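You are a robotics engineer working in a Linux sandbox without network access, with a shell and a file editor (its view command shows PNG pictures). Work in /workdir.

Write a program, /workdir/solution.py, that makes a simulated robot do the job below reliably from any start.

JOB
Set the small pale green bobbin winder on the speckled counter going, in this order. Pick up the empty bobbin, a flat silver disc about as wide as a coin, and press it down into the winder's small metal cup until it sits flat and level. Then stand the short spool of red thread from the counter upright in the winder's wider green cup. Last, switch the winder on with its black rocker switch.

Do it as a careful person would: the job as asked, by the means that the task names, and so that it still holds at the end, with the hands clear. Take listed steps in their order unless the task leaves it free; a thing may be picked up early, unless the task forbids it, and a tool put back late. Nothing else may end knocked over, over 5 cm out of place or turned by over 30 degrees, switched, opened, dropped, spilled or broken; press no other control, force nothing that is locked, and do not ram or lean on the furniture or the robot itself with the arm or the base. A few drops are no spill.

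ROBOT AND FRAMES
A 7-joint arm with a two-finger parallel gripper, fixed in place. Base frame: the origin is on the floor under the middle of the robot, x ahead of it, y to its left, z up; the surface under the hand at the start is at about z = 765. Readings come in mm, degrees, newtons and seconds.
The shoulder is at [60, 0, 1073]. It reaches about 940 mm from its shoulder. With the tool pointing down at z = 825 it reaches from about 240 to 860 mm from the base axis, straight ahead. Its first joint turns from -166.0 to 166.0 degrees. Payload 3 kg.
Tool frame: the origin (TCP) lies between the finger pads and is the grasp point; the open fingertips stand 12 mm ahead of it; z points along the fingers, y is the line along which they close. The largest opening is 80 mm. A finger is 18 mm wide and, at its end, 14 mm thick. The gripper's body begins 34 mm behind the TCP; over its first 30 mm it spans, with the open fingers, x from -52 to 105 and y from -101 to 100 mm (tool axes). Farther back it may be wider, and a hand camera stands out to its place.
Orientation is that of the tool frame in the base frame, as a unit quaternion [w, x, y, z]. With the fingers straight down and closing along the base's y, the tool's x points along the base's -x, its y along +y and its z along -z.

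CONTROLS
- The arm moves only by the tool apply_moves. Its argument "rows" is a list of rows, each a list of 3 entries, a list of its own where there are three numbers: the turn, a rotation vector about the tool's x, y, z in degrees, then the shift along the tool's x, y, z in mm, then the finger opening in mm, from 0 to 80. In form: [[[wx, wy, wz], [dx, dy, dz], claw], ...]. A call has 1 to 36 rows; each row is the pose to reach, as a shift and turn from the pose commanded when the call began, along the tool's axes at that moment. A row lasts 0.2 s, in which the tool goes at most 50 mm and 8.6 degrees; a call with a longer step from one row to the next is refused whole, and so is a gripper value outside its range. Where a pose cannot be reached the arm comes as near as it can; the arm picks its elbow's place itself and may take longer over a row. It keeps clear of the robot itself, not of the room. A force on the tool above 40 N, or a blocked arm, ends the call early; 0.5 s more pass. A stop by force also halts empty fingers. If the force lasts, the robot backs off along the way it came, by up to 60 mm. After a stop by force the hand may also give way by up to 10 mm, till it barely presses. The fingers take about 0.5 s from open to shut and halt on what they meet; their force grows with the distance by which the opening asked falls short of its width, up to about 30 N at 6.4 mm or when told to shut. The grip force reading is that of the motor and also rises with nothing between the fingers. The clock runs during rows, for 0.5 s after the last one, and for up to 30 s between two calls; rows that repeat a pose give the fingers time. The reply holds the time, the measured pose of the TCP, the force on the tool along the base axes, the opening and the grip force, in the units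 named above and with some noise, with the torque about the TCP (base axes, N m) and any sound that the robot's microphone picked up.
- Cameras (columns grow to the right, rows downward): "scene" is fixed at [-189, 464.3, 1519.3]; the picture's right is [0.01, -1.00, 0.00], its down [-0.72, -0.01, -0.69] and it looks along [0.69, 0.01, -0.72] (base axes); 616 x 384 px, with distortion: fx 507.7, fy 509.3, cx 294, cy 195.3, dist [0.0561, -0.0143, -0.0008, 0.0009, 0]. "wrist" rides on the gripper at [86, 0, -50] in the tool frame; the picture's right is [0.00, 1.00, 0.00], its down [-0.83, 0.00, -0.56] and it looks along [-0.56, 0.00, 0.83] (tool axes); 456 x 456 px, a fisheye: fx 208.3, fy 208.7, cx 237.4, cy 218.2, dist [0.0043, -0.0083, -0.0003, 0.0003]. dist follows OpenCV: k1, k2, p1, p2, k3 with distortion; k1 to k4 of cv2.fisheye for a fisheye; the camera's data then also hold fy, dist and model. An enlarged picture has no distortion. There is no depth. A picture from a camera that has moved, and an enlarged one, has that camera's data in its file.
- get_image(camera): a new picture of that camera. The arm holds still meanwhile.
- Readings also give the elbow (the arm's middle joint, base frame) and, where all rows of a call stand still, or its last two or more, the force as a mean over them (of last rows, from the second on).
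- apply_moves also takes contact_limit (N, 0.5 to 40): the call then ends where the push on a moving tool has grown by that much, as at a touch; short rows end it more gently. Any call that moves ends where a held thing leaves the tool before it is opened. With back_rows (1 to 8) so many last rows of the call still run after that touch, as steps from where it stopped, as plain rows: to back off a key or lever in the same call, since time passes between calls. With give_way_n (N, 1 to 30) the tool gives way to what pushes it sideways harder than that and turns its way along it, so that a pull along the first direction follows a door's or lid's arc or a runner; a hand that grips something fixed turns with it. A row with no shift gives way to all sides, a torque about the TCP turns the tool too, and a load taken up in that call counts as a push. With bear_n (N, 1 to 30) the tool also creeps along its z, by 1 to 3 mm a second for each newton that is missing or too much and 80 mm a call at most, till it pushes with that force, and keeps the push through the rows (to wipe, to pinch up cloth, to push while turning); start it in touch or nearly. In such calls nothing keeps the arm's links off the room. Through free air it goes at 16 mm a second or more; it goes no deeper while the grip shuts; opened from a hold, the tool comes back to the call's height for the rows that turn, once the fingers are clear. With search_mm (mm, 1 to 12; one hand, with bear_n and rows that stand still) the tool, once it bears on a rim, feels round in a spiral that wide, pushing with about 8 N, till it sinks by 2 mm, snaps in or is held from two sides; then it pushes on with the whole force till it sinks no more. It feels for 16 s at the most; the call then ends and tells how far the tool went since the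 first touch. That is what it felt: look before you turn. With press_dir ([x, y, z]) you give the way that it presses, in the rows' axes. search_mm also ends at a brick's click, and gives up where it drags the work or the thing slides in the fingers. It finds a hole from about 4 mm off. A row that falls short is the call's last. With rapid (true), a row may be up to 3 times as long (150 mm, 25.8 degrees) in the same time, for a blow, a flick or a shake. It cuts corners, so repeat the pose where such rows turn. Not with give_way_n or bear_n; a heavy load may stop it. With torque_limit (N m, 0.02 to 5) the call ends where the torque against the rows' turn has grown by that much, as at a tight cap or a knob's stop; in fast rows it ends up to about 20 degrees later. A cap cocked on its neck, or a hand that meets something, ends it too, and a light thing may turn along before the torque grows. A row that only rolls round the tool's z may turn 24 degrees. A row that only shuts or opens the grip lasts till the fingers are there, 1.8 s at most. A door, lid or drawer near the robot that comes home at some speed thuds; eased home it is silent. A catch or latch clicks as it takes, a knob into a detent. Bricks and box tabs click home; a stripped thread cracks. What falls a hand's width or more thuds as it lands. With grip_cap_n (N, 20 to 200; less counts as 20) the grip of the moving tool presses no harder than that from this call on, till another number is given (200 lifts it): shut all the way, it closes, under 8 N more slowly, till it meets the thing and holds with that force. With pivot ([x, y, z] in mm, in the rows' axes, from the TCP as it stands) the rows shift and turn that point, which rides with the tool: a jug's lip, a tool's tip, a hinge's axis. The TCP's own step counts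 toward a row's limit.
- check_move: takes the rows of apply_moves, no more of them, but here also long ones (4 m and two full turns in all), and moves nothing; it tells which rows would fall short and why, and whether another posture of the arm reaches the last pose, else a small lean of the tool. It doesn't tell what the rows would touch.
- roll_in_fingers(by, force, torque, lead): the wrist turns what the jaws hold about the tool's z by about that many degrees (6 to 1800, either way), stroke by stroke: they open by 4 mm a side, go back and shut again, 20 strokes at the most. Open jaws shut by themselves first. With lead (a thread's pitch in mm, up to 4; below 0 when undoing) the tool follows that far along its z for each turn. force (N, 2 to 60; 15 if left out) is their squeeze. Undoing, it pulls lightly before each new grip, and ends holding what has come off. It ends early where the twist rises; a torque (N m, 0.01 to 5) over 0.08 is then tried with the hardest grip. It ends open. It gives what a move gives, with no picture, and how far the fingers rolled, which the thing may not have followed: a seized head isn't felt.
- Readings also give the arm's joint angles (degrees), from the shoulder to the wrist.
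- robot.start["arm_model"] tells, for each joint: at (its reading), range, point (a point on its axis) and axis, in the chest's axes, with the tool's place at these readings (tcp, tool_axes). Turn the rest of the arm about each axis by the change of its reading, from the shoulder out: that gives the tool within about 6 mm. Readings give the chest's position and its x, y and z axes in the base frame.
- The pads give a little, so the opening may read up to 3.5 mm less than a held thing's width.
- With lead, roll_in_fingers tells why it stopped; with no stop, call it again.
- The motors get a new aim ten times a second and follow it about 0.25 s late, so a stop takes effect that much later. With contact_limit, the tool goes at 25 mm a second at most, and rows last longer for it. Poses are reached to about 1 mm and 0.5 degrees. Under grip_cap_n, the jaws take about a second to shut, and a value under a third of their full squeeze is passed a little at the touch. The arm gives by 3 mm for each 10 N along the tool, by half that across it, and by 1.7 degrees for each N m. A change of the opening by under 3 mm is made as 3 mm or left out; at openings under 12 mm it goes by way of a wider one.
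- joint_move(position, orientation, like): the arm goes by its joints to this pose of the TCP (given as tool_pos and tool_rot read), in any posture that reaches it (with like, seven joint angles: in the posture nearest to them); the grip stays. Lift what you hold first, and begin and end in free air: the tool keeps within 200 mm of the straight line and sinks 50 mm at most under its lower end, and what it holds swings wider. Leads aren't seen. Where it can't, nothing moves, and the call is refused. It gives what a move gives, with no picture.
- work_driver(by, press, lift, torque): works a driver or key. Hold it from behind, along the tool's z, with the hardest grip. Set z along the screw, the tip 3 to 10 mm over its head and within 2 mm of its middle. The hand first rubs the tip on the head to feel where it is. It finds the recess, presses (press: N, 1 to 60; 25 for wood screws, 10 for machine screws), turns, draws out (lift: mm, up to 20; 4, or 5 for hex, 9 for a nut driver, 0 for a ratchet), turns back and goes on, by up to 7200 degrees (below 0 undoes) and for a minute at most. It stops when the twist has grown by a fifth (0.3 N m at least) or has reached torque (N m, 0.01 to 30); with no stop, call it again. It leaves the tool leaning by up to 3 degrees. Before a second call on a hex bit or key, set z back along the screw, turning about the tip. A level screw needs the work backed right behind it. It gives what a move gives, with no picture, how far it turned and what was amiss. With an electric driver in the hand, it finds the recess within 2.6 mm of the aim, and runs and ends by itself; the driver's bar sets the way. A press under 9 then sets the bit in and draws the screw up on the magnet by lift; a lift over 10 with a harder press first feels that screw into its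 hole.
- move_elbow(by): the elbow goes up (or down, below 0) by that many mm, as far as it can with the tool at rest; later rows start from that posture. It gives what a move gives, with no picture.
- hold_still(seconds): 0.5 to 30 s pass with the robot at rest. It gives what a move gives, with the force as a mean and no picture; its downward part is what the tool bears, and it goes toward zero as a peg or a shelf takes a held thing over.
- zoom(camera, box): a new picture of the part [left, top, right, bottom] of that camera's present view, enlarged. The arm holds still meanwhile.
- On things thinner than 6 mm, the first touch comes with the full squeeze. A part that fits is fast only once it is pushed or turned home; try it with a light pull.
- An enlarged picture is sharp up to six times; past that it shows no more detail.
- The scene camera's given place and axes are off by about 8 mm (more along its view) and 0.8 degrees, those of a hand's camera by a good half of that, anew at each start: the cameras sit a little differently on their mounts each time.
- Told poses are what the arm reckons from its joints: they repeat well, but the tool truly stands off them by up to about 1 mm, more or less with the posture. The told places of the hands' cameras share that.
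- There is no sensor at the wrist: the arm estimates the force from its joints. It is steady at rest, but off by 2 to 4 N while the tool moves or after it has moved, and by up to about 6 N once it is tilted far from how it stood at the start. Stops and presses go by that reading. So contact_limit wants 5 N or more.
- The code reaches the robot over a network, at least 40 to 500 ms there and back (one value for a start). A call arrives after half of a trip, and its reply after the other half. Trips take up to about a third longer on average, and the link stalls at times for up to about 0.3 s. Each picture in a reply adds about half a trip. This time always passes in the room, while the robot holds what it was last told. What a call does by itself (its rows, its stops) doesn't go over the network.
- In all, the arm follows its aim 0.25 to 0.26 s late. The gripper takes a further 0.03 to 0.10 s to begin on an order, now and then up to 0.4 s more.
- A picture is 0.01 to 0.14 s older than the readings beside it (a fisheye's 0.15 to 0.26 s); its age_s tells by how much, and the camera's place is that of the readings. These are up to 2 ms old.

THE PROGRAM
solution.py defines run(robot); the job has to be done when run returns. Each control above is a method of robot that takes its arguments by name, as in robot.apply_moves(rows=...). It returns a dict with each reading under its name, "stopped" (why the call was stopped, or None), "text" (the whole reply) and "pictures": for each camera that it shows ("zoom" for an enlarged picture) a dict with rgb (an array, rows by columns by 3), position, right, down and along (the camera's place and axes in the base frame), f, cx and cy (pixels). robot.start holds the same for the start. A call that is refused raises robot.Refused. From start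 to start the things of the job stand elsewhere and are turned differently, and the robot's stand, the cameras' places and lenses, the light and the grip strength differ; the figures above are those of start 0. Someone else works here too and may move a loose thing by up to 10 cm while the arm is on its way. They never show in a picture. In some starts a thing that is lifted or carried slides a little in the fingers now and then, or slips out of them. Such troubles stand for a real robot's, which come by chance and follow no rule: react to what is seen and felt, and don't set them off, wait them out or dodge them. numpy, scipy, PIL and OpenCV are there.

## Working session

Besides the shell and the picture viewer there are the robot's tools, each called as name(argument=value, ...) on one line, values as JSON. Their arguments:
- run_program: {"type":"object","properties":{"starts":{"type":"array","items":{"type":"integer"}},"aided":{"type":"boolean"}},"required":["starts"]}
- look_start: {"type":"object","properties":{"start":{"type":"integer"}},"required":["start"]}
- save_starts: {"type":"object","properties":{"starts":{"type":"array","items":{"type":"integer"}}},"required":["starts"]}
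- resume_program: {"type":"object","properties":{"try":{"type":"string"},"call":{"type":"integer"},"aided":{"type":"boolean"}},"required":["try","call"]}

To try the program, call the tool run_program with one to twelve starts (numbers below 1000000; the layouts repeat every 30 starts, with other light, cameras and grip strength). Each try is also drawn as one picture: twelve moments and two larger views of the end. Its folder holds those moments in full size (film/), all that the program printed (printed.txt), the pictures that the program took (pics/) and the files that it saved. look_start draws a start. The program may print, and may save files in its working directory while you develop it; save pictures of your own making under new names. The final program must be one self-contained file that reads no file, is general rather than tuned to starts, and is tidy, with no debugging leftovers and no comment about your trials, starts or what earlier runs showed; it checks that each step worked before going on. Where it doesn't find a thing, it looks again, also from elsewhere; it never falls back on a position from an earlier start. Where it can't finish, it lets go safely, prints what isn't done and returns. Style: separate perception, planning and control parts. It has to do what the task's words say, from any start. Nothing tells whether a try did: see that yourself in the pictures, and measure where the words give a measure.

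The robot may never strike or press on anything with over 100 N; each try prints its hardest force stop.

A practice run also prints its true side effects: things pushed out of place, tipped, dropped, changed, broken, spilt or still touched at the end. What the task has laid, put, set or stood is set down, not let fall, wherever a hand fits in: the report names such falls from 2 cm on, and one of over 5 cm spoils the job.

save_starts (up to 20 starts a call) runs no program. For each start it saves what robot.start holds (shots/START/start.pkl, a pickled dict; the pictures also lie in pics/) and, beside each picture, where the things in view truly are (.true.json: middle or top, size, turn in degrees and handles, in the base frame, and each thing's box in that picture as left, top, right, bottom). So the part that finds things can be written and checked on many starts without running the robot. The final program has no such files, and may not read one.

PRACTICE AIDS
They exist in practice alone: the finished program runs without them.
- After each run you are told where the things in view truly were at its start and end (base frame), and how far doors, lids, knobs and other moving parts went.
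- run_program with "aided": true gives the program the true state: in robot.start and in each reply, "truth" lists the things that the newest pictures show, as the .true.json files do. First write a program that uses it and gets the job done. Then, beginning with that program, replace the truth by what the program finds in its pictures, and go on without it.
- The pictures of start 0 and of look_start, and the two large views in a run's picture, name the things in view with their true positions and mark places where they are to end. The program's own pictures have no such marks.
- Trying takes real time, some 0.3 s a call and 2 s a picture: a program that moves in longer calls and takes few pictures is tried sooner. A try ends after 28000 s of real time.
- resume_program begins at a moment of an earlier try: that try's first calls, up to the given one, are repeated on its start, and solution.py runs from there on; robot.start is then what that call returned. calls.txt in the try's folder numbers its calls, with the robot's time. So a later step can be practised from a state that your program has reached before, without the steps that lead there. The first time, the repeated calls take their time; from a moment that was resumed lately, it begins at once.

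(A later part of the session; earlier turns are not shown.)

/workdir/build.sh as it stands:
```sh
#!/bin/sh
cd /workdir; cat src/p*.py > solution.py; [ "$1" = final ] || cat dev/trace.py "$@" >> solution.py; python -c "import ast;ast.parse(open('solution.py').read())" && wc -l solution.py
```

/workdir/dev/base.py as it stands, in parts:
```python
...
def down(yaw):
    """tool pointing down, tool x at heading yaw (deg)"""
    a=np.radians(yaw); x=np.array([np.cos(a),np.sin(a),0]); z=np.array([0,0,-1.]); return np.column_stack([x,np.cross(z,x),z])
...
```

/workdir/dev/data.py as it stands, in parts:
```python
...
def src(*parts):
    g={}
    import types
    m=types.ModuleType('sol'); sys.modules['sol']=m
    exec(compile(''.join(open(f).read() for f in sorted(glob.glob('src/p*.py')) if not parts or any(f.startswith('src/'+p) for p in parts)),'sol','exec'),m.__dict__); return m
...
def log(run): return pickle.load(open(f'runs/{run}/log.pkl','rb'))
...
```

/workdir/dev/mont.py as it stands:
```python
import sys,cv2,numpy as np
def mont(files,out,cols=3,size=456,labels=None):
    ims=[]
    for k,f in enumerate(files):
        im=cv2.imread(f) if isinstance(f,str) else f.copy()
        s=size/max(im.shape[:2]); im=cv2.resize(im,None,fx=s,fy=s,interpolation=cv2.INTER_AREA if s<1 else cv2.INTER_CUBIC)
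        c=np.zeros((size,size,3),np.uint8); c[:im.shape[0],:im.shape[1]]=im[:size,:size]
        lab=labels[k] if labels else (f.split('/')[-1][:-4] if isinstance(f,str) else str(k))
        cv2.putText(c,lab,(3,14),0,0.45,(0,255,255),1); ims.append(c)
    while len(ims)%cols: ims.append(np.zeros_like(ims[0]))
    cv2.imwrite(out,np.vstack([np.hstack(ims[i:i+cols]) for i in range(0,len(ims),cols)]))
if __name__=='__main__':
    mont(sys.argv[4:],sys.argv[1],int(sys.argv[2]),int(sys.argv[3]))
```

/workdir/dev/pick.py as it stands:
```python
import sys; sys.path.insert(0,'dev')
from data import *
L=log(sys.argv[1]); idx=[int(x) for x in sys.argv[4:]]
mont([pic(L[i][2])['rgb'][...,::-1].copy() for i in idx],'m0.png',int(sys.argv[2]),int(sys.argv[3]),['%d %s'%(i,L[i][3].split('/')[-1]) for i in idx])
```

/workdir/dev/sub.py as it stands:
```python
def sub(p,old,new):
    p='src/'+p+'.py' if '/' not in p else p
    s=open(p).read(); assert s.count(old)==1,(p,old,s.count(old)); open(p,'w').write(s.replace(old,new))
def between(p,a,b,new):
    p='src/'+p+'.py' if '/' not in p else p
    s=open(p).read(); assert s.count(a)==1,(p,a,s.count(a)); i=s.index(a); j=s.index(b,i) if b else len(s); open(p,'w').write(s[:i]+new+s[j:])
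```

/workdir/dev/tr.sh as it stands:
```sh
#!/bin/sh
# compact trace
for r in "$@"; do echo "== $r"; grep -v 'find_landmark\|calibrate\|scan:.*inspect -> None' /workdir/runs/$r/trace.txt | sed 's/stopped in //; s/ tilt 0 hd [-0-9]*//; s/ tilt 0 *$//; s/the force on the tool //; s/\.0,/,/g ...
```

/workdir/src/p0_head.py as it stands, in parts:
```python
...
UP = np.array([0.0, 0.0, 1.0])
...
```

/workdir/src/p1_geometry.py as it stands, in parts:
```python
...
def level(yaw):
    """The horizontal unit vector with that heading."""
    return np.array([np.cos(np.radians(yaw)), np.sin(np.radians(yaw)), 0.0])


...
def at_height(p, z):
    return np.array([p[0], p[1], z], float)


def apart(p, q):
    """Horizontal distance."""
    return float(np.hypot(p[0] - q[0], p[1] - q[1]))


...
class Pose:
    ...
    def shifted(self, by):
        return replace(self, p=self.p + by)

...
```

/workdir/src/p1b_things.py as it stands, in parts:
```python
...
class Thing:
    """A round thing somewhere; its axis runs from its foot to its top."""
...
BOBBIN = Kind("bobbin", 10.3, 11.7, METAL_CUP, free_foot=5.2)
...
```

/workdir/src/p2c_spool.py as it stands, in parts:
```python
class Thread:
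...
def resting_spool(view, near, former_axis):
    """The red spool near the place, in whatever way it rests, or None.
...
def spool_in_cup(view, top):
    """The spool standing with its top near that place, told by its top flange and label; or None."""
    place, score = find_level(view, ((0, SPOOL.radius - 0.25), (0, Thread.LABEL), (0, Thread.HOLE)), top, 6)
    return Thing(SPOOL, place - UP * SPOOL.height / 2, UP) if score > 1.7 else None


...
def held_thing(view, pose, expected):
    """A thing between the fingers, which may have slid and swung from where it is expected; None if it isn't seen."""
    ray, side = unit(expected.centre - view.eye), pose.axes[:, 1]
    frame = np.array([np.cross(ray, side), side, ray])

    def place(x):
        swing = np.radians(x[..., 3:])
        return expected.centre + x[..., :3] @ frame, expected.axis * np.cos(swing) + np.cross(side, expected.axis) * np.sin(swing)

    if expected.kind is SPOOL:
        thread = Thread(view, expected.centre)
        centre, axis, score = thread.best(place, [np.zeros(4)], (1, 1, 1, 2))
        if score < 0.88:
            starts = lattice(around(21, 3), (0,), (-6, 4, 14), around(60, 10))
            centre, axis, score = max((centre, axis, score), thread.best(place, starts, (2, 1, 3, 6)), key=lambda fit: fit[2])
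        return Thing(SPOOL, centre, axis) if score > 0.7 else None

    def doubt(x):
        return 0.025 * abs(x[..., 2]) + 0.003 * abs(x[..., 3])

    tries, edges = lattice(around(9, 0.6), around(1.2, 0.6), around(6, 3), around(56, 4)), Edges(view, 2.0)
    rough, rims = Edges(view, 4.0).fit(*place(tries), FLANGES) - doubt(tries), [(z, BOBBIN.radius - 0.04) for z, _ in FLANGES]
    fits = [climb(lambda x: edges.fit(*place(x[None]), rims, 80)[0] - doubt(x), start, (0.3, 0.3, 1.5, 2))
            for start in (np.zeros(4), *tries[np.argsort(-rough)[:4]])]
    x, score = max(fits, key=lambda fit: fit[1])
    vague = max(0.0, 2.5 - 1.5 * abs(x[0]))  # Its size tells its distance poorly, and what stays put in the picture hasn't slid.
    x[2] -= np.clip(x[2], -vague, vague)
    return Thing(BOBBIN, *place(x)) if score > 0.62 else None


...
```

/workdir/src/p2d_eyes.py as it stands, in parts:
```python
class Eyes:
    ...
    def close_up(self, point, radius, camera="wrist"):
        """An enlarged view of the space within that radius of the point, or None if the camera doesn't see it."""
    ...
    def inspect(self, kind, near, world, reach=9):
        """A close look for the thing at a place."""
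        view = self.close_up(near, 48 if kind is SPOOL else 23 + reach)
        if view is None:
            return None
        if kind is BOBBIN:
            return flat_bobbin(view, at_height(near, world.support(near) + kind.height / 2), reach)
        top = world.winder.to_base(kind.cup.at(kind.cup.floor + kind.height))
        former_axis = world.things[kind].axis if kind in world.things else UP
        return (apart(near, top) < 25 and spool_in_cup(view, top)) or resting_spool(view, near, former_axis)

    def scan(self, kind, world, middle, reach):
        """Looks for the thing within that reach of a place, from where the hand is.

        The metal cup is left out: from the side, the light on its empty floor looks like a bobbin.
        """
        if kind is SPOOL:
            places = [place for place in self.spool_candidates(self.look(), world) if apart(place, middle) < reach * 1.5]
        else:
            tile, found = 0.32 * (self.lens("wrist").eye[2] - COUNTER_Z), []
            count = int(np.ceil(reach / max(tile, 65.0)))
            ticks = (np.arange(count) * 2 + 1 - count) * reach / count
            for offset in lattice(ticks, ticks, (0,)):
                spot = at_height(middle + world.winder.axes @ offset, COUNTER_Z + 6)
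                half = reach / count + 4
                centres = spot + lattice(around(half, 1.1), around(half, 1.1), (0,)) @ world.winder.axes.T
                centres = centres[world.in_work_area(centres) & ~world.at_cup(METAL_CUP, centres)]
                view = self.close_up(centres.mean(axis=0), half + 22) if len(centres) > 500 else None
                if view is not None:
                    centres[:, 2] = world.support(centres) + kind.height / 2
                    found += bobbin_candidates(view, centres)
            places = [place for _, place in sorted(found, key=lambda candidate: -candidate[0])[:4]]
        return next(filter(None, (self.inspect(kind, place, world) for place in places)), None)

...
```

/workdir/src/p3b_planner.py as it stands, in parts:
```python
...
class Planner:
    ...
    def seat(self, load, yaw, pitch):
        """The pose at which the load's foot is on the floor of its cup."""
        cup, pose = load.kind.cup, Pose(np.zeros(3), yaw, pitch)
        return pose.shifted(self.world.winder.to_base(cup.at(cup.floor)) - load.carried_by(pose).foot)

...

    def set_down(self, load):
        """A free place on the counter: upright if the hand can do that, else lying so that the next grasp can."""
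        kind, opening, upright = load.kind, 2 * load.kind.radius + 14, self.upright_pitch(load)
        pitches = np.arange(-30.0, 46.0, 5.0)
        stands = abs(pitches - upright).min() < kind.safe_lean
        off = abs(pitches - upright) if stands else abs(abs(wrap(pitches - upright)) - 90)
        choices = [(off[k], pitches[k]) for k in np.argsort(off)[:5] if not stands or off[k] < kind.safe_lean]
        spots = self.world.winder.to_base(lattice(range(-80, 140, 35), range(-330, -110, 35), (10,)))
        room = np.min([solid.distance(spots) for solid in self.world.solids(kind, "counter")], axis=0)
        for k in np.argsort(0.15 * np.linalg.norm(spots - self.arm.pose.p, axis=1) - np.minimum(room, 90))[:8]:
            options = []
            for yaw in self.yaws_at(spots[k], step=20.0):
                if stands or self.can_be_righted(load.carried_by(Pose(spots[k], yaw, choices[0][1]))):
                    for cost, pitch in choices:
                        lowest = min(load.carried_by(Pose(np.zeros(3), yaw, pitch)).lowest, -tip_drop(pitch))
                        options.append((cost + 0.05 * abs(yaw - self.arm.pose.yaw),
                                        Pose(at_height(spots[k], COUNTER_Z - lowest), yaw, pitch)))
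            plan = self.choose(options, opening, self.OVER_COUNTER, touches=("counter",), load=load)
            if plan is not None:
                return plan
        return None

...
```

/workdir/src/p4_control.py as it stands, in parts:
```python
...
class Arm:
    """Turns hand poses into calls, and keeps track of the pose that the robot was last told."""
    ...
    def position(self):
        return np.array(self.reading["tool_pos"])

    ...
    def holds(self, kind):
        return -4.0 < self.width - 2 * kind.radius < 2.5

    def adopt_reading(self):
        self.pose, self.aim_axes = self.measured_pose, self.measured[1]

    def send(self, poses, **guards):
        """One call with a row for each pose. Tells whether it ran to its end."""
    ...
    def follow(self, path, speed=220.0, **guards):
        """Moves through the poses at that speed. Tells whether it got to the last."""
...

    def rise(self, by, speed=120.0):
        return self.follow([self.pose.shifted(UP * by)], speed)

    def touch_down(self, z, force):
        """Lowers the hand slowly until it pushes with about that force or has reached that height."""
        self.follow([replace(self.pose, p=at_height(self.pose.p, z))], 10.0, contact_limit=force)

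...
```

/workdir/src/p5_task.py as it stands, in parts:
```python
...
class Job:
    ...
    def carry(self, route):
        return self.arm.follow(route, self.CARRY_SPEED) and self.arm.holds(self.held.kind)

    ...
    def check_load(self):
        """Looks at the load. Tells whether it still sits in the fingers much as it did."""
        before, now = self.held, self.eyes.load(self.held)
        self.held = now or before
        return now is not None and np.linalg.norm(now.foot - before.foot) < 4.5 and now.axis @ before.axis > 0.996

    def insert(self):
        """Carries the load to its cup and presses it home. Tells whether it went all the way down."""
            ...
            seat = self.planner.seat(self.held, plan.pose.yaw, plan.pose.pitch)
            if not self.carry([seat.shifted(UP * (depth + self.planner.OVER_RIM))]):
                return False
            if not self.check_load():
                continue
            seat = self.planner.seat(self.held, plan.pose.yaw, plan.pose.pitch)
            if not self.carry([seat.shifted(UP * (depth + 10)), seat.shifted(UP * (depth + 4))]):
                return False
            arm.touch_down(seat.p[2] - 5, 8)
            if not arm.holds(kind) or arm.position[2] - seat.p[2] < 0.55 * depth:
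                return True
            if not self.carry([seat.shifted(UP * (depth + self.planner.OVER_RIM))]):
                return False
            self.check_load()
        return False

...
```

```bash
cd /workdir && dev/tr.sh 015_start94 015_start115 | grep -v 'insert.cup\|insertion ->'; dev/tr.sh 015_start108 015_start111 | grep 'grasp\|touch\|None\|==\|let_go'
```

```text
== 015_start94
 1.0 #3 survey.rough_winder -> frame [-27.5, -11.3, 0] 4.4 
 19.1 #16 survey.exact_winder -> frame [0.5, -1.5, 0] 0.1 
 21.1 #18 search:bobbin.inspect -> None 
 23.6 #29 scan:bobbin.inspect -> bobbin [-78.9, -74, 5.9] TRUE [-80, -72, 6]
 23.6 #29 search:bobbin.scan -> bobbin [-78.9, -74, 5.9] TRUE [-80, -72, 6]
 23.6 grasp -> None
 23.6 #29 pick_up.elbow_swing -> [-13.53, 0.71, 25, 134.02, -14.41, 43.02, -98.3] (6s)
 46.1 grasp -> plan [-78.9, -74, 17.2] cost 54 yaw 370 pitch 0 top 210
 48.3 #37 pick_up.inspect -> bobbin [-80.9, -74.2, 5.9] TRUE [-80, -72, 6]
 54.3 #41 insert.load -> load[0.1, 1.3, 11] lean -2.7 at [-80.4, -74.9, 25.4] TRUE [-79, -73, 25]
 61.0 #44 insert.load -> load[-0.1, 0.8, 10.8] lean 0.0 at [38.5, -58.4, 71.3] TRUE [38, -57, 71] tilt 3 
 63.4 #46 insert.load -> load[-0, 0.5, 10.9] lean 1.1 at [38.6, 3.4, 71.2] TRUE [38, 5, 71] tilt 3 
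 67.2 #48 stop: row 8: changed by as much as [37.8, 3.7, 62.7] w 18.5 []
 67.2 #48 touch dz -0.0 xy err [0.8 0.1] joints [ -28. 56. 45. 88. -47. 53. -148.]
 67.2 #48 load:bobbin.insert -> True 
 70.1 #51 let_go.inspect -> bobbin [38.3, 3.2, 51.9] TRUE [38, 5, 52]
 70.1 grasp -> plan [195.5, -374.6, 31] cost 0 yaw 420 pitch 20 top 121
 73.7 #54 pick_up.inspect -> red spool [194.3, -376, 21] TRUE [194, -374, 21]
 79.7 #58 insert.load -> load[-2.6, 1.2, 8.2] lean 0.2 at [193.9, -375, 42.6] TRUE [193, -373, 41]
 86.0 #61 insert.load -> load[-3.1, 0.3, 8.5] lean 0.0 at [-14, -49.3, 94.5] TRUE [-15, -48, 94]
 88.2 #63 insert.load -> load[-3, 0.5, 8.7] lean 0.1 at [-34.3, 10.4, 95.2] TRUE [-35, 11, 95]
 92.8 #65 stop: row 13: changed by as much as [-34.3, 10.3, 73.9] w 26.8 []
 92.8 #65 touch dz 0.7 xy err [ 1.1 -0.1] joints [ -28. 56. 46. 96. -61. 33. -153.]
 92.8 #65 load:spool.insert -> True 
 95.5 #68 let_go.inspect -> red spool [-33.7, 9.9, 64] TRUE [-35, 12, 64]
 97.2 #70 both_seated.inspect -> bobbin [38.5, 4.2, 51.9] TRUE [38, 5, 52]
 97.2 #71 both_seated.inspect -> red spool [-34.2, 10.4, 64] TRUE [-35, 12, 64]
 97.2 #71 .both_seated -> True 
 99.2 #72 switch_on.switch_press -> plan [1.1, -29.2, 66.4] cost 1 yaw 450 pitch 20 top 150 
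102.4 #74 stop: row 6: passed its limit at 40 [0.7, -29.2, 65.5] w 0.0 ['heard: click']
102.4 #74 touch dz 2.1 xy err [0. 0.] joints [ -28. 47. 40. 106. -67. 29. -125.]
105.5 #77 switch_on.lamp -> True 
== 015_start115
 1.0 #3 survey.rough_winder -> frame [2.9, -4.8, 0] 0.0 
 19.5 #16 survey.exact_winder -> frame [0.1, 0.2, 0] 0.1 
 21.3 #18 search:bobbin.inspect -> None 
 23.8 #29 scan:bobbin.inspect -> bobbin [-117.5, -352, 5.9] TRUE [-119, -352.8, 6]
 23.8 #29 search:bobbin.scan -> bobbin [-117.5, -352, 5.9] TRUE [-119, -352.8, 6]
 23.8 grasp -> plan [-116.4, -352.9, 19.6] cost 6 yaw 320 pitch 20 top 270
 32.1 #32 pick_up.inspect -> bobbin [-119, -351.8, 5.9] TRUE [-119, -352.8, 6]
 38.1 #36 insert.load -> load[-5.9, -0.9, 11.8] lean -3.7 at [-118.7, -351.6, 26.3] TRUE [-119, -352.8, 26]
 43.4 #39 insert.load -> load[-3.6, 0.3, 11.6] lean 4.3 at [39, -55, 73.5] TRUE [38.7, -56.5, 72] tilt 4 
 45.6 #41 insert.load -> load[-3.3, 0.4, 12.1] lean 3.5 at [37.6, 5.1, 71.4] TRUE [37.3, 2.9, 69] tilt 3 
 49.0 #43 stop: row 6: changed by as much as [37.1, 3.4, 67.3] w 18.2 []
 49.0 #43 touch dz 3.1 xy err [-0.3 0.4] joints [ 17. 47. 40. 106. -74. 27. -119.]
 50.0 #45 insert.load -> load[-3.3, 0.2, 12] lean 3.5 at [37.4, 4.9, 71.4] TRUE [37.3, 2.9, 69] tilt 3 
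 52.2 #48 insert.load -> load[-3.3, 0.6, 12] lean 0.2 at [38.3, -56.5, 71.8] TRUE [38, -58.6, 69]
 54.6 #50 insert.load -> load[-2.9, 0.4, 13] lean 0.5 at [37.3, 6.4, 71.1] TRUE [37.3, 2.9, 67]
 57.7 #52 stop: row 5: changed by as much as [36.9, 3.5, 68.2] w 18.2 []
 57.7 #52 touch dz 3.2 xy err [-0.6 0.3] joints [ 16. 48. 41. 105. -68. 30. -125.]
 58.7 #54 insert.load -> load[-2.9, 0.5, 12.9] lean 0.6 at [37.7, 5.6, 71.4] TRUE [37.3, 2.9, 68]
 60.9 #57 insert.load -> load[-2.9, 0.4, 12.9] lean 0.1 at [37.9, -56.2, 71.6] TRUE [37.3, -59.3, 68] tilt 1 
 63.2 #59 insert.load -> load[-2.9, 0.5, 13] lean 0.1 at [37.9, 5.9, 71.5] TRUE [37.3, 2.9, 68] tilt 1 
 66.6 #61 stop: row 6: changed by as much as [36.9, 4.6, 68.4] w 18.2 []
 66.6 #61 touch dz 3.4 xy err [0. 0.8] joints [ 16. 48. 41. 105. -66. 31. -126.]
 67.6 #63 insert.load -> load[-2.9, 0.4, 12.9] lean 0.1 at [37.7, 5.3, 71.4] TRUE [38, 2.2, 68] tilt 1 
 69.9 #66 insert.load -> load[-3.1, 0.5, 12.7] lean 0.1 at [38.1, -56.4, 71.8] TRUE [38, -58.6, 69] tilt 1 
 72.2 #68 insert.load -> load[-3.1, 0.6, 12.6] lean 0.0 at [37.4, 5.4, 71] TRUE [37.3, 2.9, 68] tilt 1 
 75.5 #70 stop: row 6: changed by as much as [37.1, 4.1, 68.3] w 18.2 []
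 75.5 #70 touch dz 3.5 xy err [-0.2 -0.1] joints [ 17. 47. 41. 105. -66. 30. -126.]
 76.5 #72 insert.load -> load[-2.9, 0.6, 13] lean 0.1 at [37.6, 5.3, 70.8] TRUE [37.3, 2.9, 68] tilt 1 
 78.7 #75 insert.load -> load[-3, 0.4, 12.8] lean 0.2 at [37.5, -57.2, 71.4] TRUE [38, -60.1, 68] tilt 1 
 81.0 #77 insert.load -> load[-3, 0.7, 12.8] lean 0.1 at [38.2, 5.3, 71.6] TRUE [38, 2.2, 68] tilt 1 
 84.3 #79 stop: row 6: changed by as much as [37.4, 4.4, 68.4] w 18.2 []
 84.3 #79 touch dz 3.5 xy err [0.2 0.1] joints [ 17. 47. 40. 105. -66. 30. -126.]
 85.3 #81 insert.load -> load[-3, 0.5, 12.8] lean 0.1 at [38.2, 4.8, 71.2] TRUE [38, 2.2, 68] tilt 1 
 85.3 #81 load:bobbin.insert -> False (7s)
 85.3 #81 set_down.set_down -> plan [25.3, -154.4, 19] cost 2 yaw 440 pitch 20 top 85 
 88.6 #83 set_down.load -> load[-2.6, 0.2, 13.5] lean 3.9 at [25.9, -153.1, 25.1] TRUE [25.3, -156.2, 22] tilt 1 
 92.7 #85 stop: row 10: changed by as much as [24.8, -154.5, 21.9] w 18.2 []
 92.7 #85 touch dz 1.8 xy err [-0.4 0.2] joints [ 22. 33. 32. 130. -88. 21. -84.]
 95.5 #88 let_go.inspect -> bobbin [25.5, -155, 5.9] TRUE [25.3, -156.2, 6]
 95.5 grasp -> plan [26, -153.6, 19.6] cost 0 yaw 430 pitch 20 top 80
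 97.2 #91 pick_up.inspect -> bobbin [24.7, -155, 5.9] TRUE [25.3, -156.2, 6]
103.1 #95 insert.load -> load[-5.1, 0.1, 13.8] lean 1.8 at [25.4, -154.4, 24.6] TRUE [25.3, -154.8, 25] tilt 1 
105.8 #98 insert.load -> load[-5.1, 0.1, 12.9] lean -1.6 at [38.4, -56.7, 73] TRUE [38, -57.2, 73] tilt 2 
108.1 #100 insert.load -> load[-5, 0.4, 13.1] lean -1.9 at [37.8, 5.7, 71.9] TRUE [38, 5, 72] tilt 2 
112.0 #102 stop: row 8: changed by as much as [36.4, 5.7, 66] w 18.2 []
112.0 #102 touch dz 0.2 xy err [-1.1 0.3] joints [ 18. 47. 39. 104. -62. 30. -129.]
112.0 #102 load:bobbin.insert -> True 
115.0 #105 let_go.inspect -> bobbin [37, 5.4, 51.9] TRUE [36.6, 5, 52]
115.0 grasp -> plan [302.4, -385.3, 31] cost 0 yaw 420 pitch 20 top 126
118.6 #108 pick_up.inspect -> red spool [287.4, -370.8, 21] TRUE [286.9, -371.2, 21]
118.6 grasp -> plan [287.4, -372.3, 31] cost 10 yaw 270 pitch 20 top 83
124.2 #111 pick_up.inspect -> red spool [287.1, -370.4, 21] TRUE [286.9, -371.2, 21]
130.0 #115 insert.load -> load[-2.5, 0.1, 6] lean 0.0 at [287, -371.2, 41.9] TRUE [287.6, -371.9, 41]
144.0 #119 insert.load -> load[-1.2, 0.4, 6.9] lean 0.2 at [-14.1, -46.5, 93.9] TRUE [-14.3, -47.3, 93]
146.1 #121 insert.load -> load[-0.9, 0.7, 6.7] lean 0.2 at [-35.9, 10.1, 95] TRUE [-35.5, 9.2, 94]
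150.2 #123 stop: row 12: changed by as much as [-35.7, 8.7, 72.9] w 27.4 []
150.2 #123 touch dz 2.3 xy err [-0.4 0.1] joints [ 21. 51. 43. 101. -60. 29. -148.]
150.2 #123 load:spool.insert -> True 
153.0 #126 let_go.inspect -> red spool [-32.8, 8.7, 64] TRUE [-33.4, 8.5, 64]
154.7 #128 both_seated.inspect -> bobbin [37.8, 5.8, 51.9] TRUE [36.6, 5, 52]
154.7 #129 both_seated.inspect -> red spool [-33.5, 9.4, 64] TRUE [-33.4, 8.5, 64]
154.7 #129 .both_seated -> True 
156.6 #130 switch_on.switch_press -> plan [0, -28.2, 66.4] cost 3 yaw 450 pitch 20 top 150 
160.0 #132 stop: row 6: changed by as much as [-1, -29.5, 66] w 0.0 ['heard: click']
160.0 #132 touch dz 2.6 xy err [-1.7 -0.2] joints [ 23. 42. 36. 110. -66. 26. -119.]
163.0 #135 switch_on.lamp -> True 
== 015_start108
 19.4 #17 search:bobbin.inspect -> None 
 22.7 grasp -> plan [137.1, -92.6, 20.2] cost 40 yaw 360 pitch 40 top 270
 22.7 #28 pick_up.elbow_swing -> None 
 38.4 #36 let_go.inspect -> None 
 38.4 #41 let_go.scan -> bobbin [153.1, -143.4, 5.9] TRUE [154, -144.9, 6]
 38.4 grasp -> plan [154.5, -143.7, 19.6] cost 30 yaw 350 pitch 20 top 78
 57.4 #55 touch dz -0.4 xy err [0.1 1. ] joints [ 29. 59. 44. 85. -66. 42. -125.]
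 60.6 #58 let_go.inspect -> bobbin [35.8, 6.2, 51.9] TRUE [38, 5, 52]
 60.6 grasp -> plan [-24, -384.3, 31] cost 3 yaw 420 pitch 20 top 120
 74.8 #69 let_go.inspect -> red spool [-26.1, -267, 21] tilt 180 hd -134 TRUE [-24.9, -267.2, 21]
 74.8 grasp -> plan [-24.6, -264.4, 31.6] cost 11 yaw 420 pitch 40 top 109
 76.9 grasp -> plan [-25.9, -265.6, 31] cost 0 yaw 420 pitch 20 top 84
 94.8 #86 touch dz -1.0 xy err [ 0.4 -0.5] joints [ 34. 65. 47. 78. -63. 42. -146.]
 97.6 #89 let_go.inspect -> red spool [-36.6, 10.5, 64] TRUE [-33.4, 9.9, 64]
104.6 #95 touch dz 1.9 xy err [-0.5 -0.2] joints [ 32. 55. 42. 91. -67. 40. -118.]
== 015_start111
 23.9 #17 search:bobbin.inspect -> None 
 26.8 grasp -> plan [81.4, -182.2, 19.6] cost 5 yaw 310 pitch 20 top 270
 58.6 #42 touch dz -1.3 xy err [ 0.3 -0. ] joints [ 43. 61. 28. 70. -43. 40. -141.]
 62.2 #45 let_go.inspect -> bobbin [38.3, 5.4, 51.9] TRUE [37.3, 5.7, 52]
 62.2 grasp -> plan [20.4, -376.3, 31] cost 0 yaw 420 pitch 20 top 120
 79.8 #56 let_go.inspect -> red spool [0.2, -188.5, 21] tilt 180 hd -135 TRUE [-0.9, -188, 21]
 79.8 grasp -> plan [2.5, -186.6, 31.6] cost 13 yaw 400 pitch 40 top 116
 83.2 grasp -> plan [0.6, -187.9, 31] cost 2 yaw 390 pitch 20 top 84
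105.2 #73 touch dz 0.0 xy err [ 0.1 -0.1] joints [ 44. 69. 38. 60. -48. 44. -159.]
108.4 #76 let_go.inspect -> red spool [-34.9, 10, 64] TRUE [-34.8, 9.9, 64]
117.3 #82 touch dz 2.3 xy err [-0.7 -0.1] joints [ 42. 58. 30. 78. -52. 38. -130.]
```

```bash
cd /workdir && dev/tr.sh 015_start108 | sed -n '/ 60.6/,/ 94.8/p'; python dev/pick.py 015_start108 3 456 66 69 72 && cp m0.png m1.png && python dev/pick.py 015_start111 3 456 53 56 59 && python -c "
import cv2,numpy as np
cv2.imwrite('m0.png',np.vstack([cv2.imread('m1.png'),cv2.imread('m0.png')]))"
```

```text
 60.6 #58 let_go.inspect -> bobbin [35.8, 6.2, 51.9] TRUE [38, 5, 52]
 60.6 grasp -> plan [-24, -384.3, 31] cost 3 yaw 420 pitch 20 top 120
 63.9 #61 pick_up.inspect -> red spool [-26.8, -384.5, 21] TRUE [-25.6, -385.3, 21]
 69.7 #65 insert.load -> load[-5.4, -1.1, 8.6] lean 0.5 at [-28.5, -384.1, 40.8] TRUE [-27.8, -384.6, 41]
 69.7 #65 insert.insertion -> plan [-36.9, 13.8, 73.9] cost 6 yaw 470 pitch 20 top 105 
 72.2 #66 stop: row 9: the held thing left the tool; the commanded [-21.1, -222.4, 51.3] w 0.0 []
 72.2 #66 load:spool.insert -> False 
 74.8 #69 let_go.inspect -> red spool [-26.1, -267, 21] tilt 180 hd -134 TRUE [-24.9, -267.2, 21]
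 74.8 grasp -> plan [-24.6, -264.4, 31.6] cost 11 yaw 420 pitch 40 top 109
 76.9 #72 pick_up.inspect -> red spool [-26.6, -266.8, 21] TRUE [-24.9, -267.2, 21]
 76.9 grasp -> plan [-25.9, -265.6, 31] cost 0 yaw 420 pitch 20 top 84
 79.0 #75 pick_up.inspect -> red spool [-26.4, -266.7, 21] TRUE [-24.9, -267.2, 21]
 84.8 #79 insert.load -> load[-5, -1.2, 8.8] lean 0.1 at [-27.3, -266.4, 41] TRUE [-25.6, -266.5, 41]
 84.8 #79 insert.insertion -> plan [-36.6, 13.4, 74] cost 6 yaw 470 pitch 20 top 105 
 88.5 #81 insert.cup -> [-37.4, 10.2, 58] 
 88.5 #82 insert.load -> load[-4.1, -0.6, 8.9] lean 0.2 at [-16.3, -45.7, 95.2] TRUE [-13.6, -46.6, 96]
 90.4 #84 insert.load -> load[-4.4, -0.8, 9.2] lean 0.2 at [-37.2, 9.7, 94.6] TRUE [-34.1, 9.2, 95]
 94.8 #86 stop: row 13: changed by as much as [-36.4, 11.2, 73.1] w 27.9 []Traceback (most recent call last):
  File "/workdir/dev/pick.py", line 4, in <module>
    mont([pic(L[i][2])['rgb'][...,::-1].copy() for i in idx],'m0.png',int(sys.argv[2]),int(sys.argv[3]),['%d %s'%(i,L[i][3].split('/')[-1]) for i in idx])
          ~~~^^^^^^^^^
  File "/workdir/dev/data.py", line 15, in pic
    def pic(r): return list(r['pictures'].values())[0]
                       ~~~~~~~~~~~~~~~~~~~~~~~~~~~~^^^
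IndexError: list index out of range
```

View /workdir/m0.png

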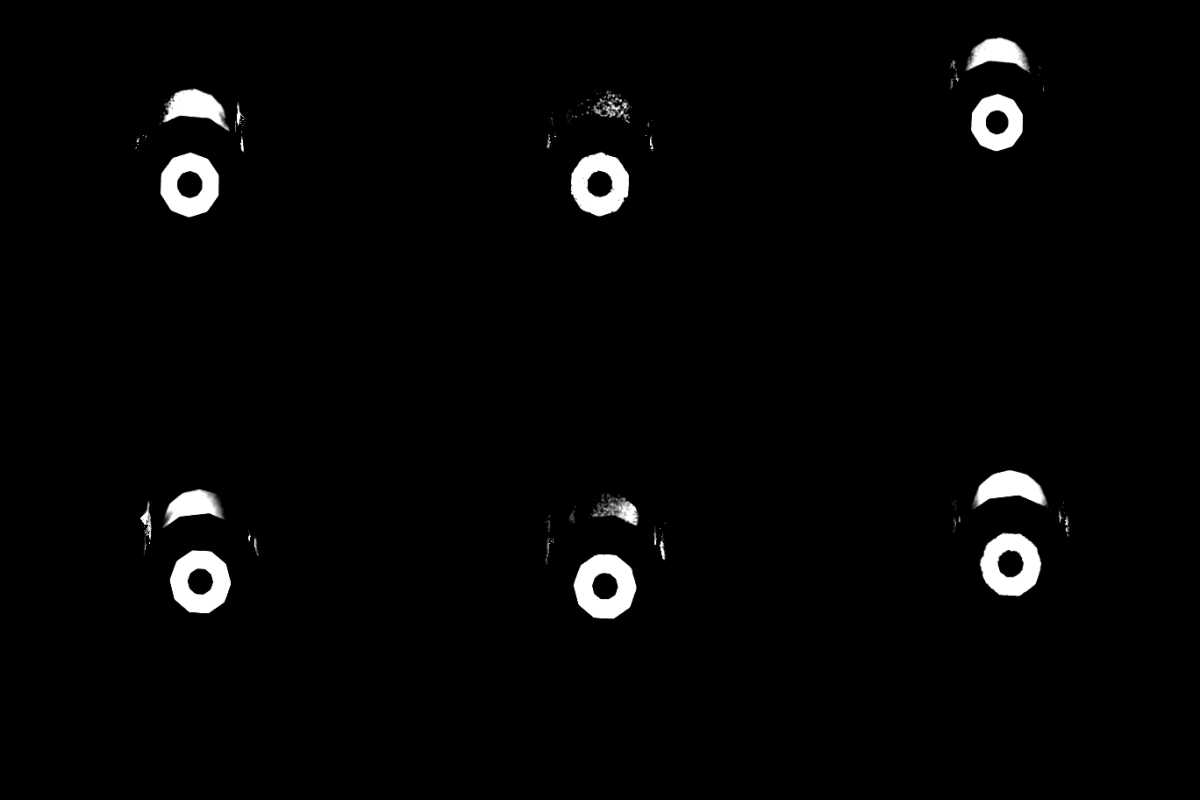

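```bash
cd /workdir && python dev/pick.py 015_start108 2 400 69 72 && cp m0.png m1.png && python dev/pick.py 015_start111 2 400 56 59 && python -c "
import cv2,numpy as np
cv2.imwrite('m0.png',np.hstack([cv2.imread('m1.png'),cv2.imread('m0.png')]))"
```

```text
(no output)
```

View /workdir/m0.png

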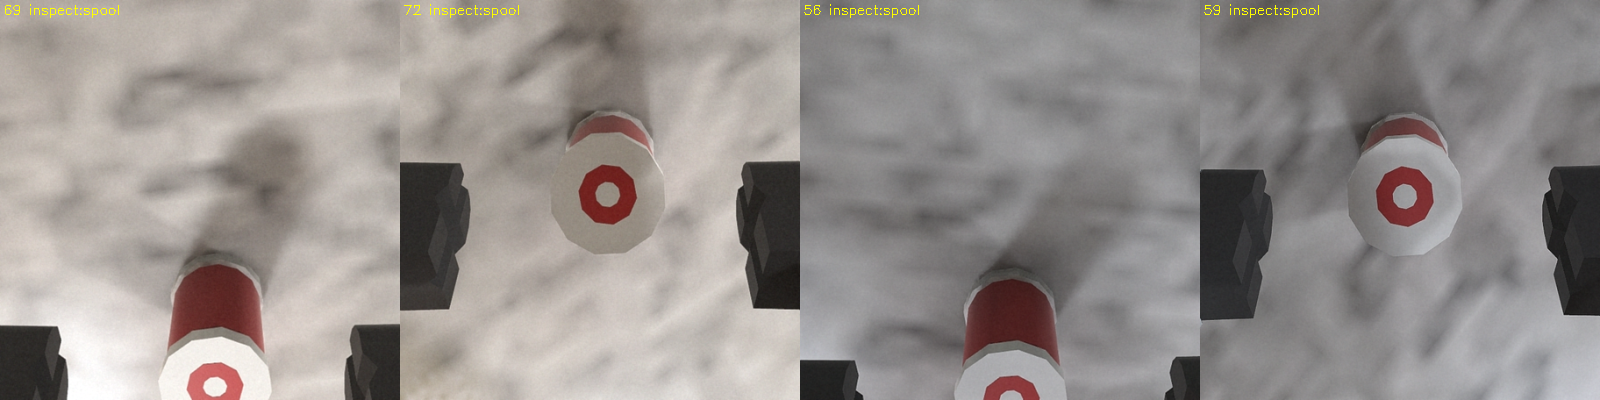

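```bash
cd /workdir && sed -n '38,48p' runs/015_start115/calls.txt | cut -c1-200; sed -n '58,67p' runs/015_start94/calls.txt | cut -c1-200; cat > dev/exp_search.py <<'E'

def run(robot):
    np.set_printoptions(precision=1,suppress=True,linewidth=200)
    arm=Arm(robot); arm.opening=0
    def tell(tag):
        r=arm.reading; t=robot.get_image(camera='wrist').get('truth')
        print(tag,r['time_s'],arm.position,r['force'],arm.width,'STOP',r['stopped'],[(x['centre'],x.get('tilt')) for x in (t[0],t[2])],t[1]['top'])
        print('   ',[l for l in r['text'].splitlines() if not l.startswith(('time','tool','force','wrist','grip','finger','joint','elbow','chest'))])
    p0=arm.pose; tell('start')
    for off in OFFS:
        arm.follow([p0.shifted(level(p0.yaw)*off[0]+level(p0.yaw+90)*off[1])])
        arm.touch_down(p0.p[2]-DEPTH,8); tell('touch %s'%(off,))
        arm.send([arm.pose]*3,bear_n=10,search_mm=4,press_dir=(-UP@arm.aim_axes).tolist()); tell('search'); arm.adopt_reading()
        arm.rise(p0.p[2]-arm.pose.p[2]); tell('up')
OFFS=[(0,0),(0,3.5),(3.5,0),(-3,0)]; DEPTH=14
E
./build.sh dev/exp_search.py
```

```text
38 43.5 s zoom
39 43.7 s zoom
40 45.6 s apply_moves
41 45.7 s zoom
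42 47.2 s apply_moves
43 49.0 s apply_moves
44 50.0 s apply_moves
45 50.0 s zoom
46 52.2 s apply_moves
47 52.3 s zoom
48 52.5 s zoom
58 79.9 s zoom
59 86.0 s apply_moves
60 86.1 s zoom
61 86.4 s zoom
62 88.2 s apply_moves
63 88.3 s zoom
64 89.5 s apply_moves
65 92.8 s apply_moves
66 94.0 s apply_moves
67 95.5 s apply_moves
1592 solution.py
```

resume_program(try="015_start115", call=42, aided=true)

```text
start 115: the program ran to its end; ended at 132 s after 29 calls; force stops 0; side effects: bobbin is still touched; picture: runs/016_start115/film.png
truly, at the start (base frame, mm): empty bobbin middle [84.0, 422.0, 771.0], turned -101.0 degrees; bobbin winder bobbin seat top [448.0, 564.0, 811.0], turned -45.0 degrees; thread spool middle [358.0, 122.0, 786.0], turned 98.0 degrees; bobbin winder spool holder top [400.0, 619.0, 808.0], turned -45.0 degrees; bobbin winder power switch middle [400.0, 569.0, 813.0], turned to -7.0 degrees (shut -7.0, open 7.0); card in a laminating pouch middle [495.0, 170.0, 795.0], turned -45.0 degrees; laminator reverse button middle [527.0, 392.0, 858.0], slid to -0.0 (shut 0.0, open 3.0); thread spool middle [290.0, 361.0, 786.0], turned 45.0 degrees; laminator middle [615.0, 290.0, 810.0], turned -45.0 degrees
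truly, at the end (base frame, mm): empty bobbin middle [444.0, 559.0, 818.0], turned 24.0 degrees; bobbin winder bobbin seat top [446.0, 558.0, 811.0], turned -160.0 degrees; bobbin winder spool holder top [403.0, 617.0, 808.0], turned -51.0 degrees; bobbin winder power switch middle [399.0, 568.0, 813.0], turned to -7.0 degrees (shut -7.0, open 7.0); bobbin winder spindle cup middle [446.0, 558.0, 811.0], turned to -469.9 degrees (shut 0.0, open 360.0); bobbin winder middle [418.0, 584.0, 794.0], turned -51.0 degrees; bobbin winder cord middle [569.0, 685.0, 795.0]; laminator reverse button middle [527.0, 392.0, 858.0], slid to -0.0 (shut 0.0, open 3.0); sewing machine power switch middle [230.0, 633.0, 805.0], turned to -7.0 degrees (shut -7.0, open 7.0); thread spool middle [290.0, 361.0, 786.0], turned 45.0 degrees; bobbin winder plug middle [633.0, 732.0, 925.0], turned -45.0 degrees; sewing machine handwheel middle [236.0, 627.0, 985.0], turned to 0.0 degrees (shut 0.0, open 360.0); sewing machine cord middle [426.0, 825.0, 796.0]; laminator middle [615.0, 290.0, 810.0], turned -45.0 degrees; card in a laminating pouch middle [495.0, 170.0, 795.0], turned -45.0 degrees; sewing machine middle [94.0, 787.0, 915.0], turned -45.0 degrees
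truly, parts that move: bobbin winder power switch turns from -7 (shut) to 7 (open) degrees: -7 at the start, -7 to -7 on the way, -7 at the end; laminator reverse button slides from 0 (shut) to 3 (open) mm: -0 at the start, -0 to -0 on the way, -0 at the end; sewing machine handwheel turns from 0 (shut) to 360 (open) degrees: 0 at the start, 0 to 0 on the way, 0 at the end; sewing machine power switch turns from -7 (shut) to 7 (open) degrees: -7 at the start, -7 to -7 on the way, -7 at the end; bobbin winder spindle cup turns from 0 (shut) to 360 (open) degrees: 0 at the start, -469.9 to 0 on the way, -469.9 at the end
3 564.6 831.7] [-1.0, 0.2, 1.1] 18.2 STOP stopped in row 4: the force on the tool changed by as much as was asked; the commanded pose now lies on the row's line, as far along as the tool got [([445.0, 564.0, 817.0], 0), ([358.0, 122.0, 786.0], 0)] [446.0, 563.0, 811.0]
    ["stopped in row 4: the force on the tool changed by as much as was asked; the commanded pose now lies on the row's line, as far along as the tool got"]
search 88.4 [445.6 564.8 831.5] [-3.0, 0.7, 9.7] 18.2 STOP None [([445.0, 564.0, 817.0], 0), ([358.0, 122.0, 786.0], 0)] [445.0, 563.0, 811.0]
    ['mean force: [-0.88, -0.61, 8.21]', 'the tool went since the first touch: [0.3, 0.2, 0.0]']
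up 89.5 [446.7 564.8 832.9] [-2.0, 0.1, 0.4] 18.2 STOP None [([446.0, 564.0, 818.0], 0), ([358.0, 122.0, 786.0], 0)] [445.0, 563.0, 811.0]
    []
touch (3.5, 0) 92.0 [449.9 565.6 831.8] [-1.5, -0.2, 1.3] 18.2 STOP stopped in row 4: the force on the tool changed by as much as was asked; the commanded pose now lies on the row's line, as far along as the tool got [([449.0, 565.0, 817.0], 1), ([358.0, 122.0, 786.0], 0)] [447.0, 563.0, 811.0]
    ["stopped in row 4: the force on the tool changed by as much as was asked; the commanded pose now lies on the row's line, as far along as the tool got"]
search 109.2 [449.9 566.1 831.6] [-3.5, 0.0, 7.3] 18.2 STOP None [([450.0, 565.0, 817.0], 0), ([358.0, 122.0, 786.0], 0)] [449.0, 563.0, 811.0]
    ['mean force: [-1.59, -0.65, 8.03]', 'the tool went since the first touch: [0.3, 0.4, -0.1]']
up 110.3 [451.1 565.  832.7] [-2.3, 0.0, -0.3] 18.2 STOP None [([451.0, 564.0, 818.0], 0), ([358.0, 122.0, 786.0], 0)] [449.0, 563.0, 811.0]
    []
touch (-3, 0) 112.9 [446.6 560.4 831.6] [-1.7, 0.6, 1.6] 18.2 STOP stopped in row 4: the force on the tool changed by as much as was asked; the commanded pose now lies on the row's line, as far along as the tool got [([446.0, 560.0, 817.0], 0), ([358.0, 122.0, 786.0], 0)] [448.0, 561.0, 811.0]
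    ["stopped in row 4: the force on the tool changed by as much as was asked; the commanded pose now lies on the row's line, as far along as the tool got"]
search 130.2 [445.9 559.5 831.7] [-0.3, -2.4, 8.7] 18.2 STOP None [([446.0, 559.0, 817.0], 0), ([358.0, 122.0, 786.0], 0)] [446.0, 558.0, 811.0]
    ['mean force: [-0.32, -0.03, 8.29]', 'the tool went since the first touch: [-0.8, -0.9, 0.0]']
up 131.4 [444.4 559.9 832.6] [-0.5, -0.6, 0.2] 18.2 STOP None [([444.0, 559.0, 818.0], 0), ([358.0, 122.0, 786.0], 0)] [446.0, 558.0, 811.0]
    []
```

```bash
cd /workdir && cat > /tmp/a.py <<'E'
import sys,os; sys.path.insert(0,'dev')
from data import *
S=src('p0','p1','p4')
np.set_printoptions(precision=1,suppress=True,linewidth=200)
from scipy.spatial.transform import Rotation
for run in sorted(os.listdir('runs')):
    if run[:3] not in('014','015'): continue
    L=log(run); p=np.array(L[0][2]['tool_pos']); R=Rotation.from_quat(np.roll(L[0][2]['tool_rot'],-1)); hist=[]
    for i,(n,k,r,t) in enumerate(L):
        if n=='apply_moves':
            row=k['rows'][-1]; p=p+R.apply(row[1]); R=R*Rotation.from_rotvec(row[0],degrees=True); m=np.array(r['tool_pos'])
            if r['stopped']:
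                if 'insert' in t and 'contact_limit' in k: print(run,i,t.split('/')[1],[h.tolist() for h in hist[-2:]],'moved in touch',(m-last)[:2])
                p=None
            else: hist.append((m-p).round(1))
            last=m
            if p is None: break
        elif n=='joint_move': break
E
python /tmp/a.py
```

```text
014_start102 42 load:bobbin [[0.4, 0.0, -0.1], [-0.0, -0.0, 0.5]] moved in touch [-0.1  0.5]
014_start90 72 load:bobbin [[-1.2, 0.1, -0.4], [-1.7, 0.2, -0.4]] moved in touch [0.9 0.7]
015_start115 43 load:bobbin [[-0.6, 0.1, -0.1], [0.0, 0.0, -0.3]] moved in touch [-0.3  0.4]
```

```bash
cd /workdir && python - <<'E'
import sys; sys.path.insert(0,'dev')
from sub import *
between('p2c_spool','    vague = max(0.0','    return Thing(BOBBIN, *place(x))','''    # Its size tells its distance only to about 3 mm; within that, it is taken to have slid straight down.
    sunk = x[0] * ray[2] / frame[0, 2] * np.clip(abs(x[0]) - 0.5, 0, 1) * (x[0] * frame[0, 2] < 0)
    x[2] -= np.clip(x[2] - sunk, -3.0, 3.0)
''')
sub('p4_control','''    def rise(''','''    def trim(self):
        """Makes up for what the hand stands beside its aim."""
        aim = self.pose.p
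        for _ in range(2):
            if apart(aim, self.position) > 0.5:
                self.send([self.pose.shifted(at_height(aim - self.position, 0.0))] * 2)

    def rise(''')
between('p5_task','            arm.touch_down(seat.p[2] - 5, 8)','    def set_down','''            arm.trim()
            arm.touch_down(seat.p[2] - 5, 8)
            if not arm.holds(kind) or arm.position[2] - seat.p[2] < 0.6 * depth:
                return True
            if not self.carry([seat.shifted(UP * (depth + self.planner.OVER_RIM))]) or kind is BOBBIN:
                return False
            self.check_load()
        return False

''')
between('p2d_eyes','        return (apart(near, top) < 25','    def scan','''        spool = (apart(near, top) < 25 and spool_in_cup(view, top)) or resting_spool(view, near, former_axis)
        if spool and apart(spool.centre, near) > 15:
            view = self.close_up(spool.centre, 48)
            spool = view and resting_spool(view, spool.centre, former_axis)
        return spool

''')
E
python dev/loadtest.py bobbin $(ls runs | grep '^01[245]') | sed 's/_start/ /' | awk '{k=$2" "$3; c[k]++; if(c[k]<=3) print}' | cut -c1-100
```

```text
012 101 34 36 p20 ([0.1, -0.0, -0.1], 'lean 0.9') | true [-0.3, 0.1, -0.3] 0 0.4s
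012 101 34 39 p20 ([-0.0, -0.2, 0.0], 'lean 0.7') | true [-0.0, -0.1, -0.5] 0 0.4s
012 101 34 41 p20 ([0.1, -0.1, -0.1], 'lean 0.1') | true [-0.9, 0.1, -0.7] 0 0.4s
012 107 34 36 p20 ([-0.7, 0.0, 0.5], 'lean -2.4') | true [0.7, -0.1, 0.2] 0 0.4s
012 107 34 39 p21 ([-0.6, -0.3, 0.4], 'lean 1.6') | true [0.3, 0.1, -0.2] 1 0.4s
012 107 34 41 p21 ([-0.7, -0.1, 0.5], 'lean 1.0') | true [-0.4, 0.4, -0.7] 1 0.4s
012 110 35 37 p10 ([0.1, -1.5, -0.1], 'lean -0.2') | true [0.8, 0.1, -0.1] 0 0.4s
012 110 46 48 p20 ([0.3, -0.1, -0.2], 'lean 2.2') | true [0.5, 0.7, 0.3] 0 0.4s
012 110 46 51 p17 ([-0.2, 0.2, 0.1], 'lean -2.1') | true [-0.0, -0.3, 0.2] 2 0.4s
012 110 46 53 p17 ([0.1, 0.1, -0.1], 'lean -2.1') | true [0.3, 0.6, 0.1] 2 0.4s
014 102 33 35 p20 ([0.3, -0.7, -0.2], 'lean -0.5') | true [0.3, -0.2, -0.8] 0 0.3s
014 102 33 38 p20 ([-0.2, -0.7, 0.1], 'lean 1.0') | true [-0.1, 0.1, 0.1] 0 0.4s
014 102 33 40 p20 ([-0.1, -0.9, 0.1], 'lean 0.3') | true [-0.0, 0.5, -0.6] 0 0.4s
014 102 92 94 p20 ([-0.3, -0.4, 0.2], 'lean 0.0') | true [0.2, -0.1, 0.3] 0 0.4s
014 102 92 97 p19 ([-0.2, 0.1, 0.2], 'lean -0.9') | true [0.2, 0.4, -0.3] 1 0.4s
014 102 92 99 p19 ([-0.1, -0.4, 0.1], 'lean -1.4') | true [0.4, -0.5, -0.9] 1 0.4s
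014 106 34 36 p20 ([-0.1, -0.7, 0.1], 'lean -0.2') | true [-0.1, 0.1, -0.9] 0 0.4s
014 106 50 52 p20 ([-0.5, -1.5, 0.4], 'lean -1.5') | true [-0.2, -0.7, 0.7] 3 0.4s
014 106 50 55 p20 ([-0.1, -0.9, 0.1], 'lean 1.8') | true [-0.2, -0.6, 0.2] 4 0.4s
014 106 50 57 p20 ([-0.4, -1.6, 0.3], 'lean -1.8') | true [-0.3, -0.4, 0.7] 4 0.4s
014 90 63 65 p20 ([-0.2, 1.4, 0.1], 'lean 1.6') | true [-0.5, 0.7, 0.7] 0 0.4s
014 90 63 68 p19 ([-0.2, 0.4, 0.2], 'lean -1.6') | true [0.7, 1.1, -0.2] 1 0.4s
014 90 63 70 p19 ([-0.1, 0.1, 0.0], 'lean -1.6') | true [0.0, 0.6, 0.3] 1 0.4s
015 108 46 48 p20 ([0.3, 1.2, -0.2], 'lean 0.9') | true [0.4, -0.1, -1.1] 2 0.4s
015 108 46 51 p19 ([0.3, 1.6, -1.4], 'lean -0.5') | true [-0.7, -1.3, -0.4] 1 0.4s
015 108 46 53 p19 ([-0.0, 1.1, -2.7], 'lean 0.8') | true [-0.5, -1.5, -1.0] 2 0.4s
015 111 33 35 p20 ([0.4, -0.9, -0.5], 'lean 1.7') | true [0.4, 0.1, 0.0] 0 0.4s
015 111 33 38 p18 ([0.3, 0.1, -1.7], 'lean -1.0') | true [0.4, 0.4, -0.3] 2 0.4s
015 111 33 40 p18 ([0.1, -0.2, -2.2], 'lean -2.2') | true [-0.0, 0.7, -1.0] 2 0.4s
015 115 34 36 p20 ([-0.2, 0.6, 0.1], 'lean -3.6') | true [-0.4, -0.7, -0.3] 0 0.4s
015 115 34 39 p24 ([0.3, -0.2, -1.7], 'lean 4.4') | true [-0.3, -0.5, -0.5] 4 0.4s
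015 115 34 41 p24 ([0.0, -0.5, -2.7], 'lean 3.5') | true [-0.5, -0.5, -1.7] 3 0.4s
015 115 93 95 p20 ([0.5, -0.3, -0.6], 'lean 0.7') | true [-0.0, -0.1, -0.3] 1 0.4s
015 115 93 98 p18 ([0.2, -0.5, -0.1], 'lean -1.6') | true [-0.5, 0.4, 0.2] 2 0.4s
015 115 93 100 p18 ([0.3, -0.8, -0.3], 'lean -1.6') | true [-0.4, -0.5, 0.1] 2 0.4s
015 94 39 41 p0 ([-0.1, -1.0, 0.2], 'lean -2.7') | true [-0.3, 0.8, -0.4] 0 0.4s
015 94 39 44 p3 ([-0.3, -0.6, 0.4], 'lean 0.1') | true [-0.8, 0.1, -0.2] 3 0.4s
015 94 39 46 p3 ([-0.1, -0.6, 0.2], 'lean 2.6') | true [-0.5, 0.5, -0.2] 3 0.5s
```

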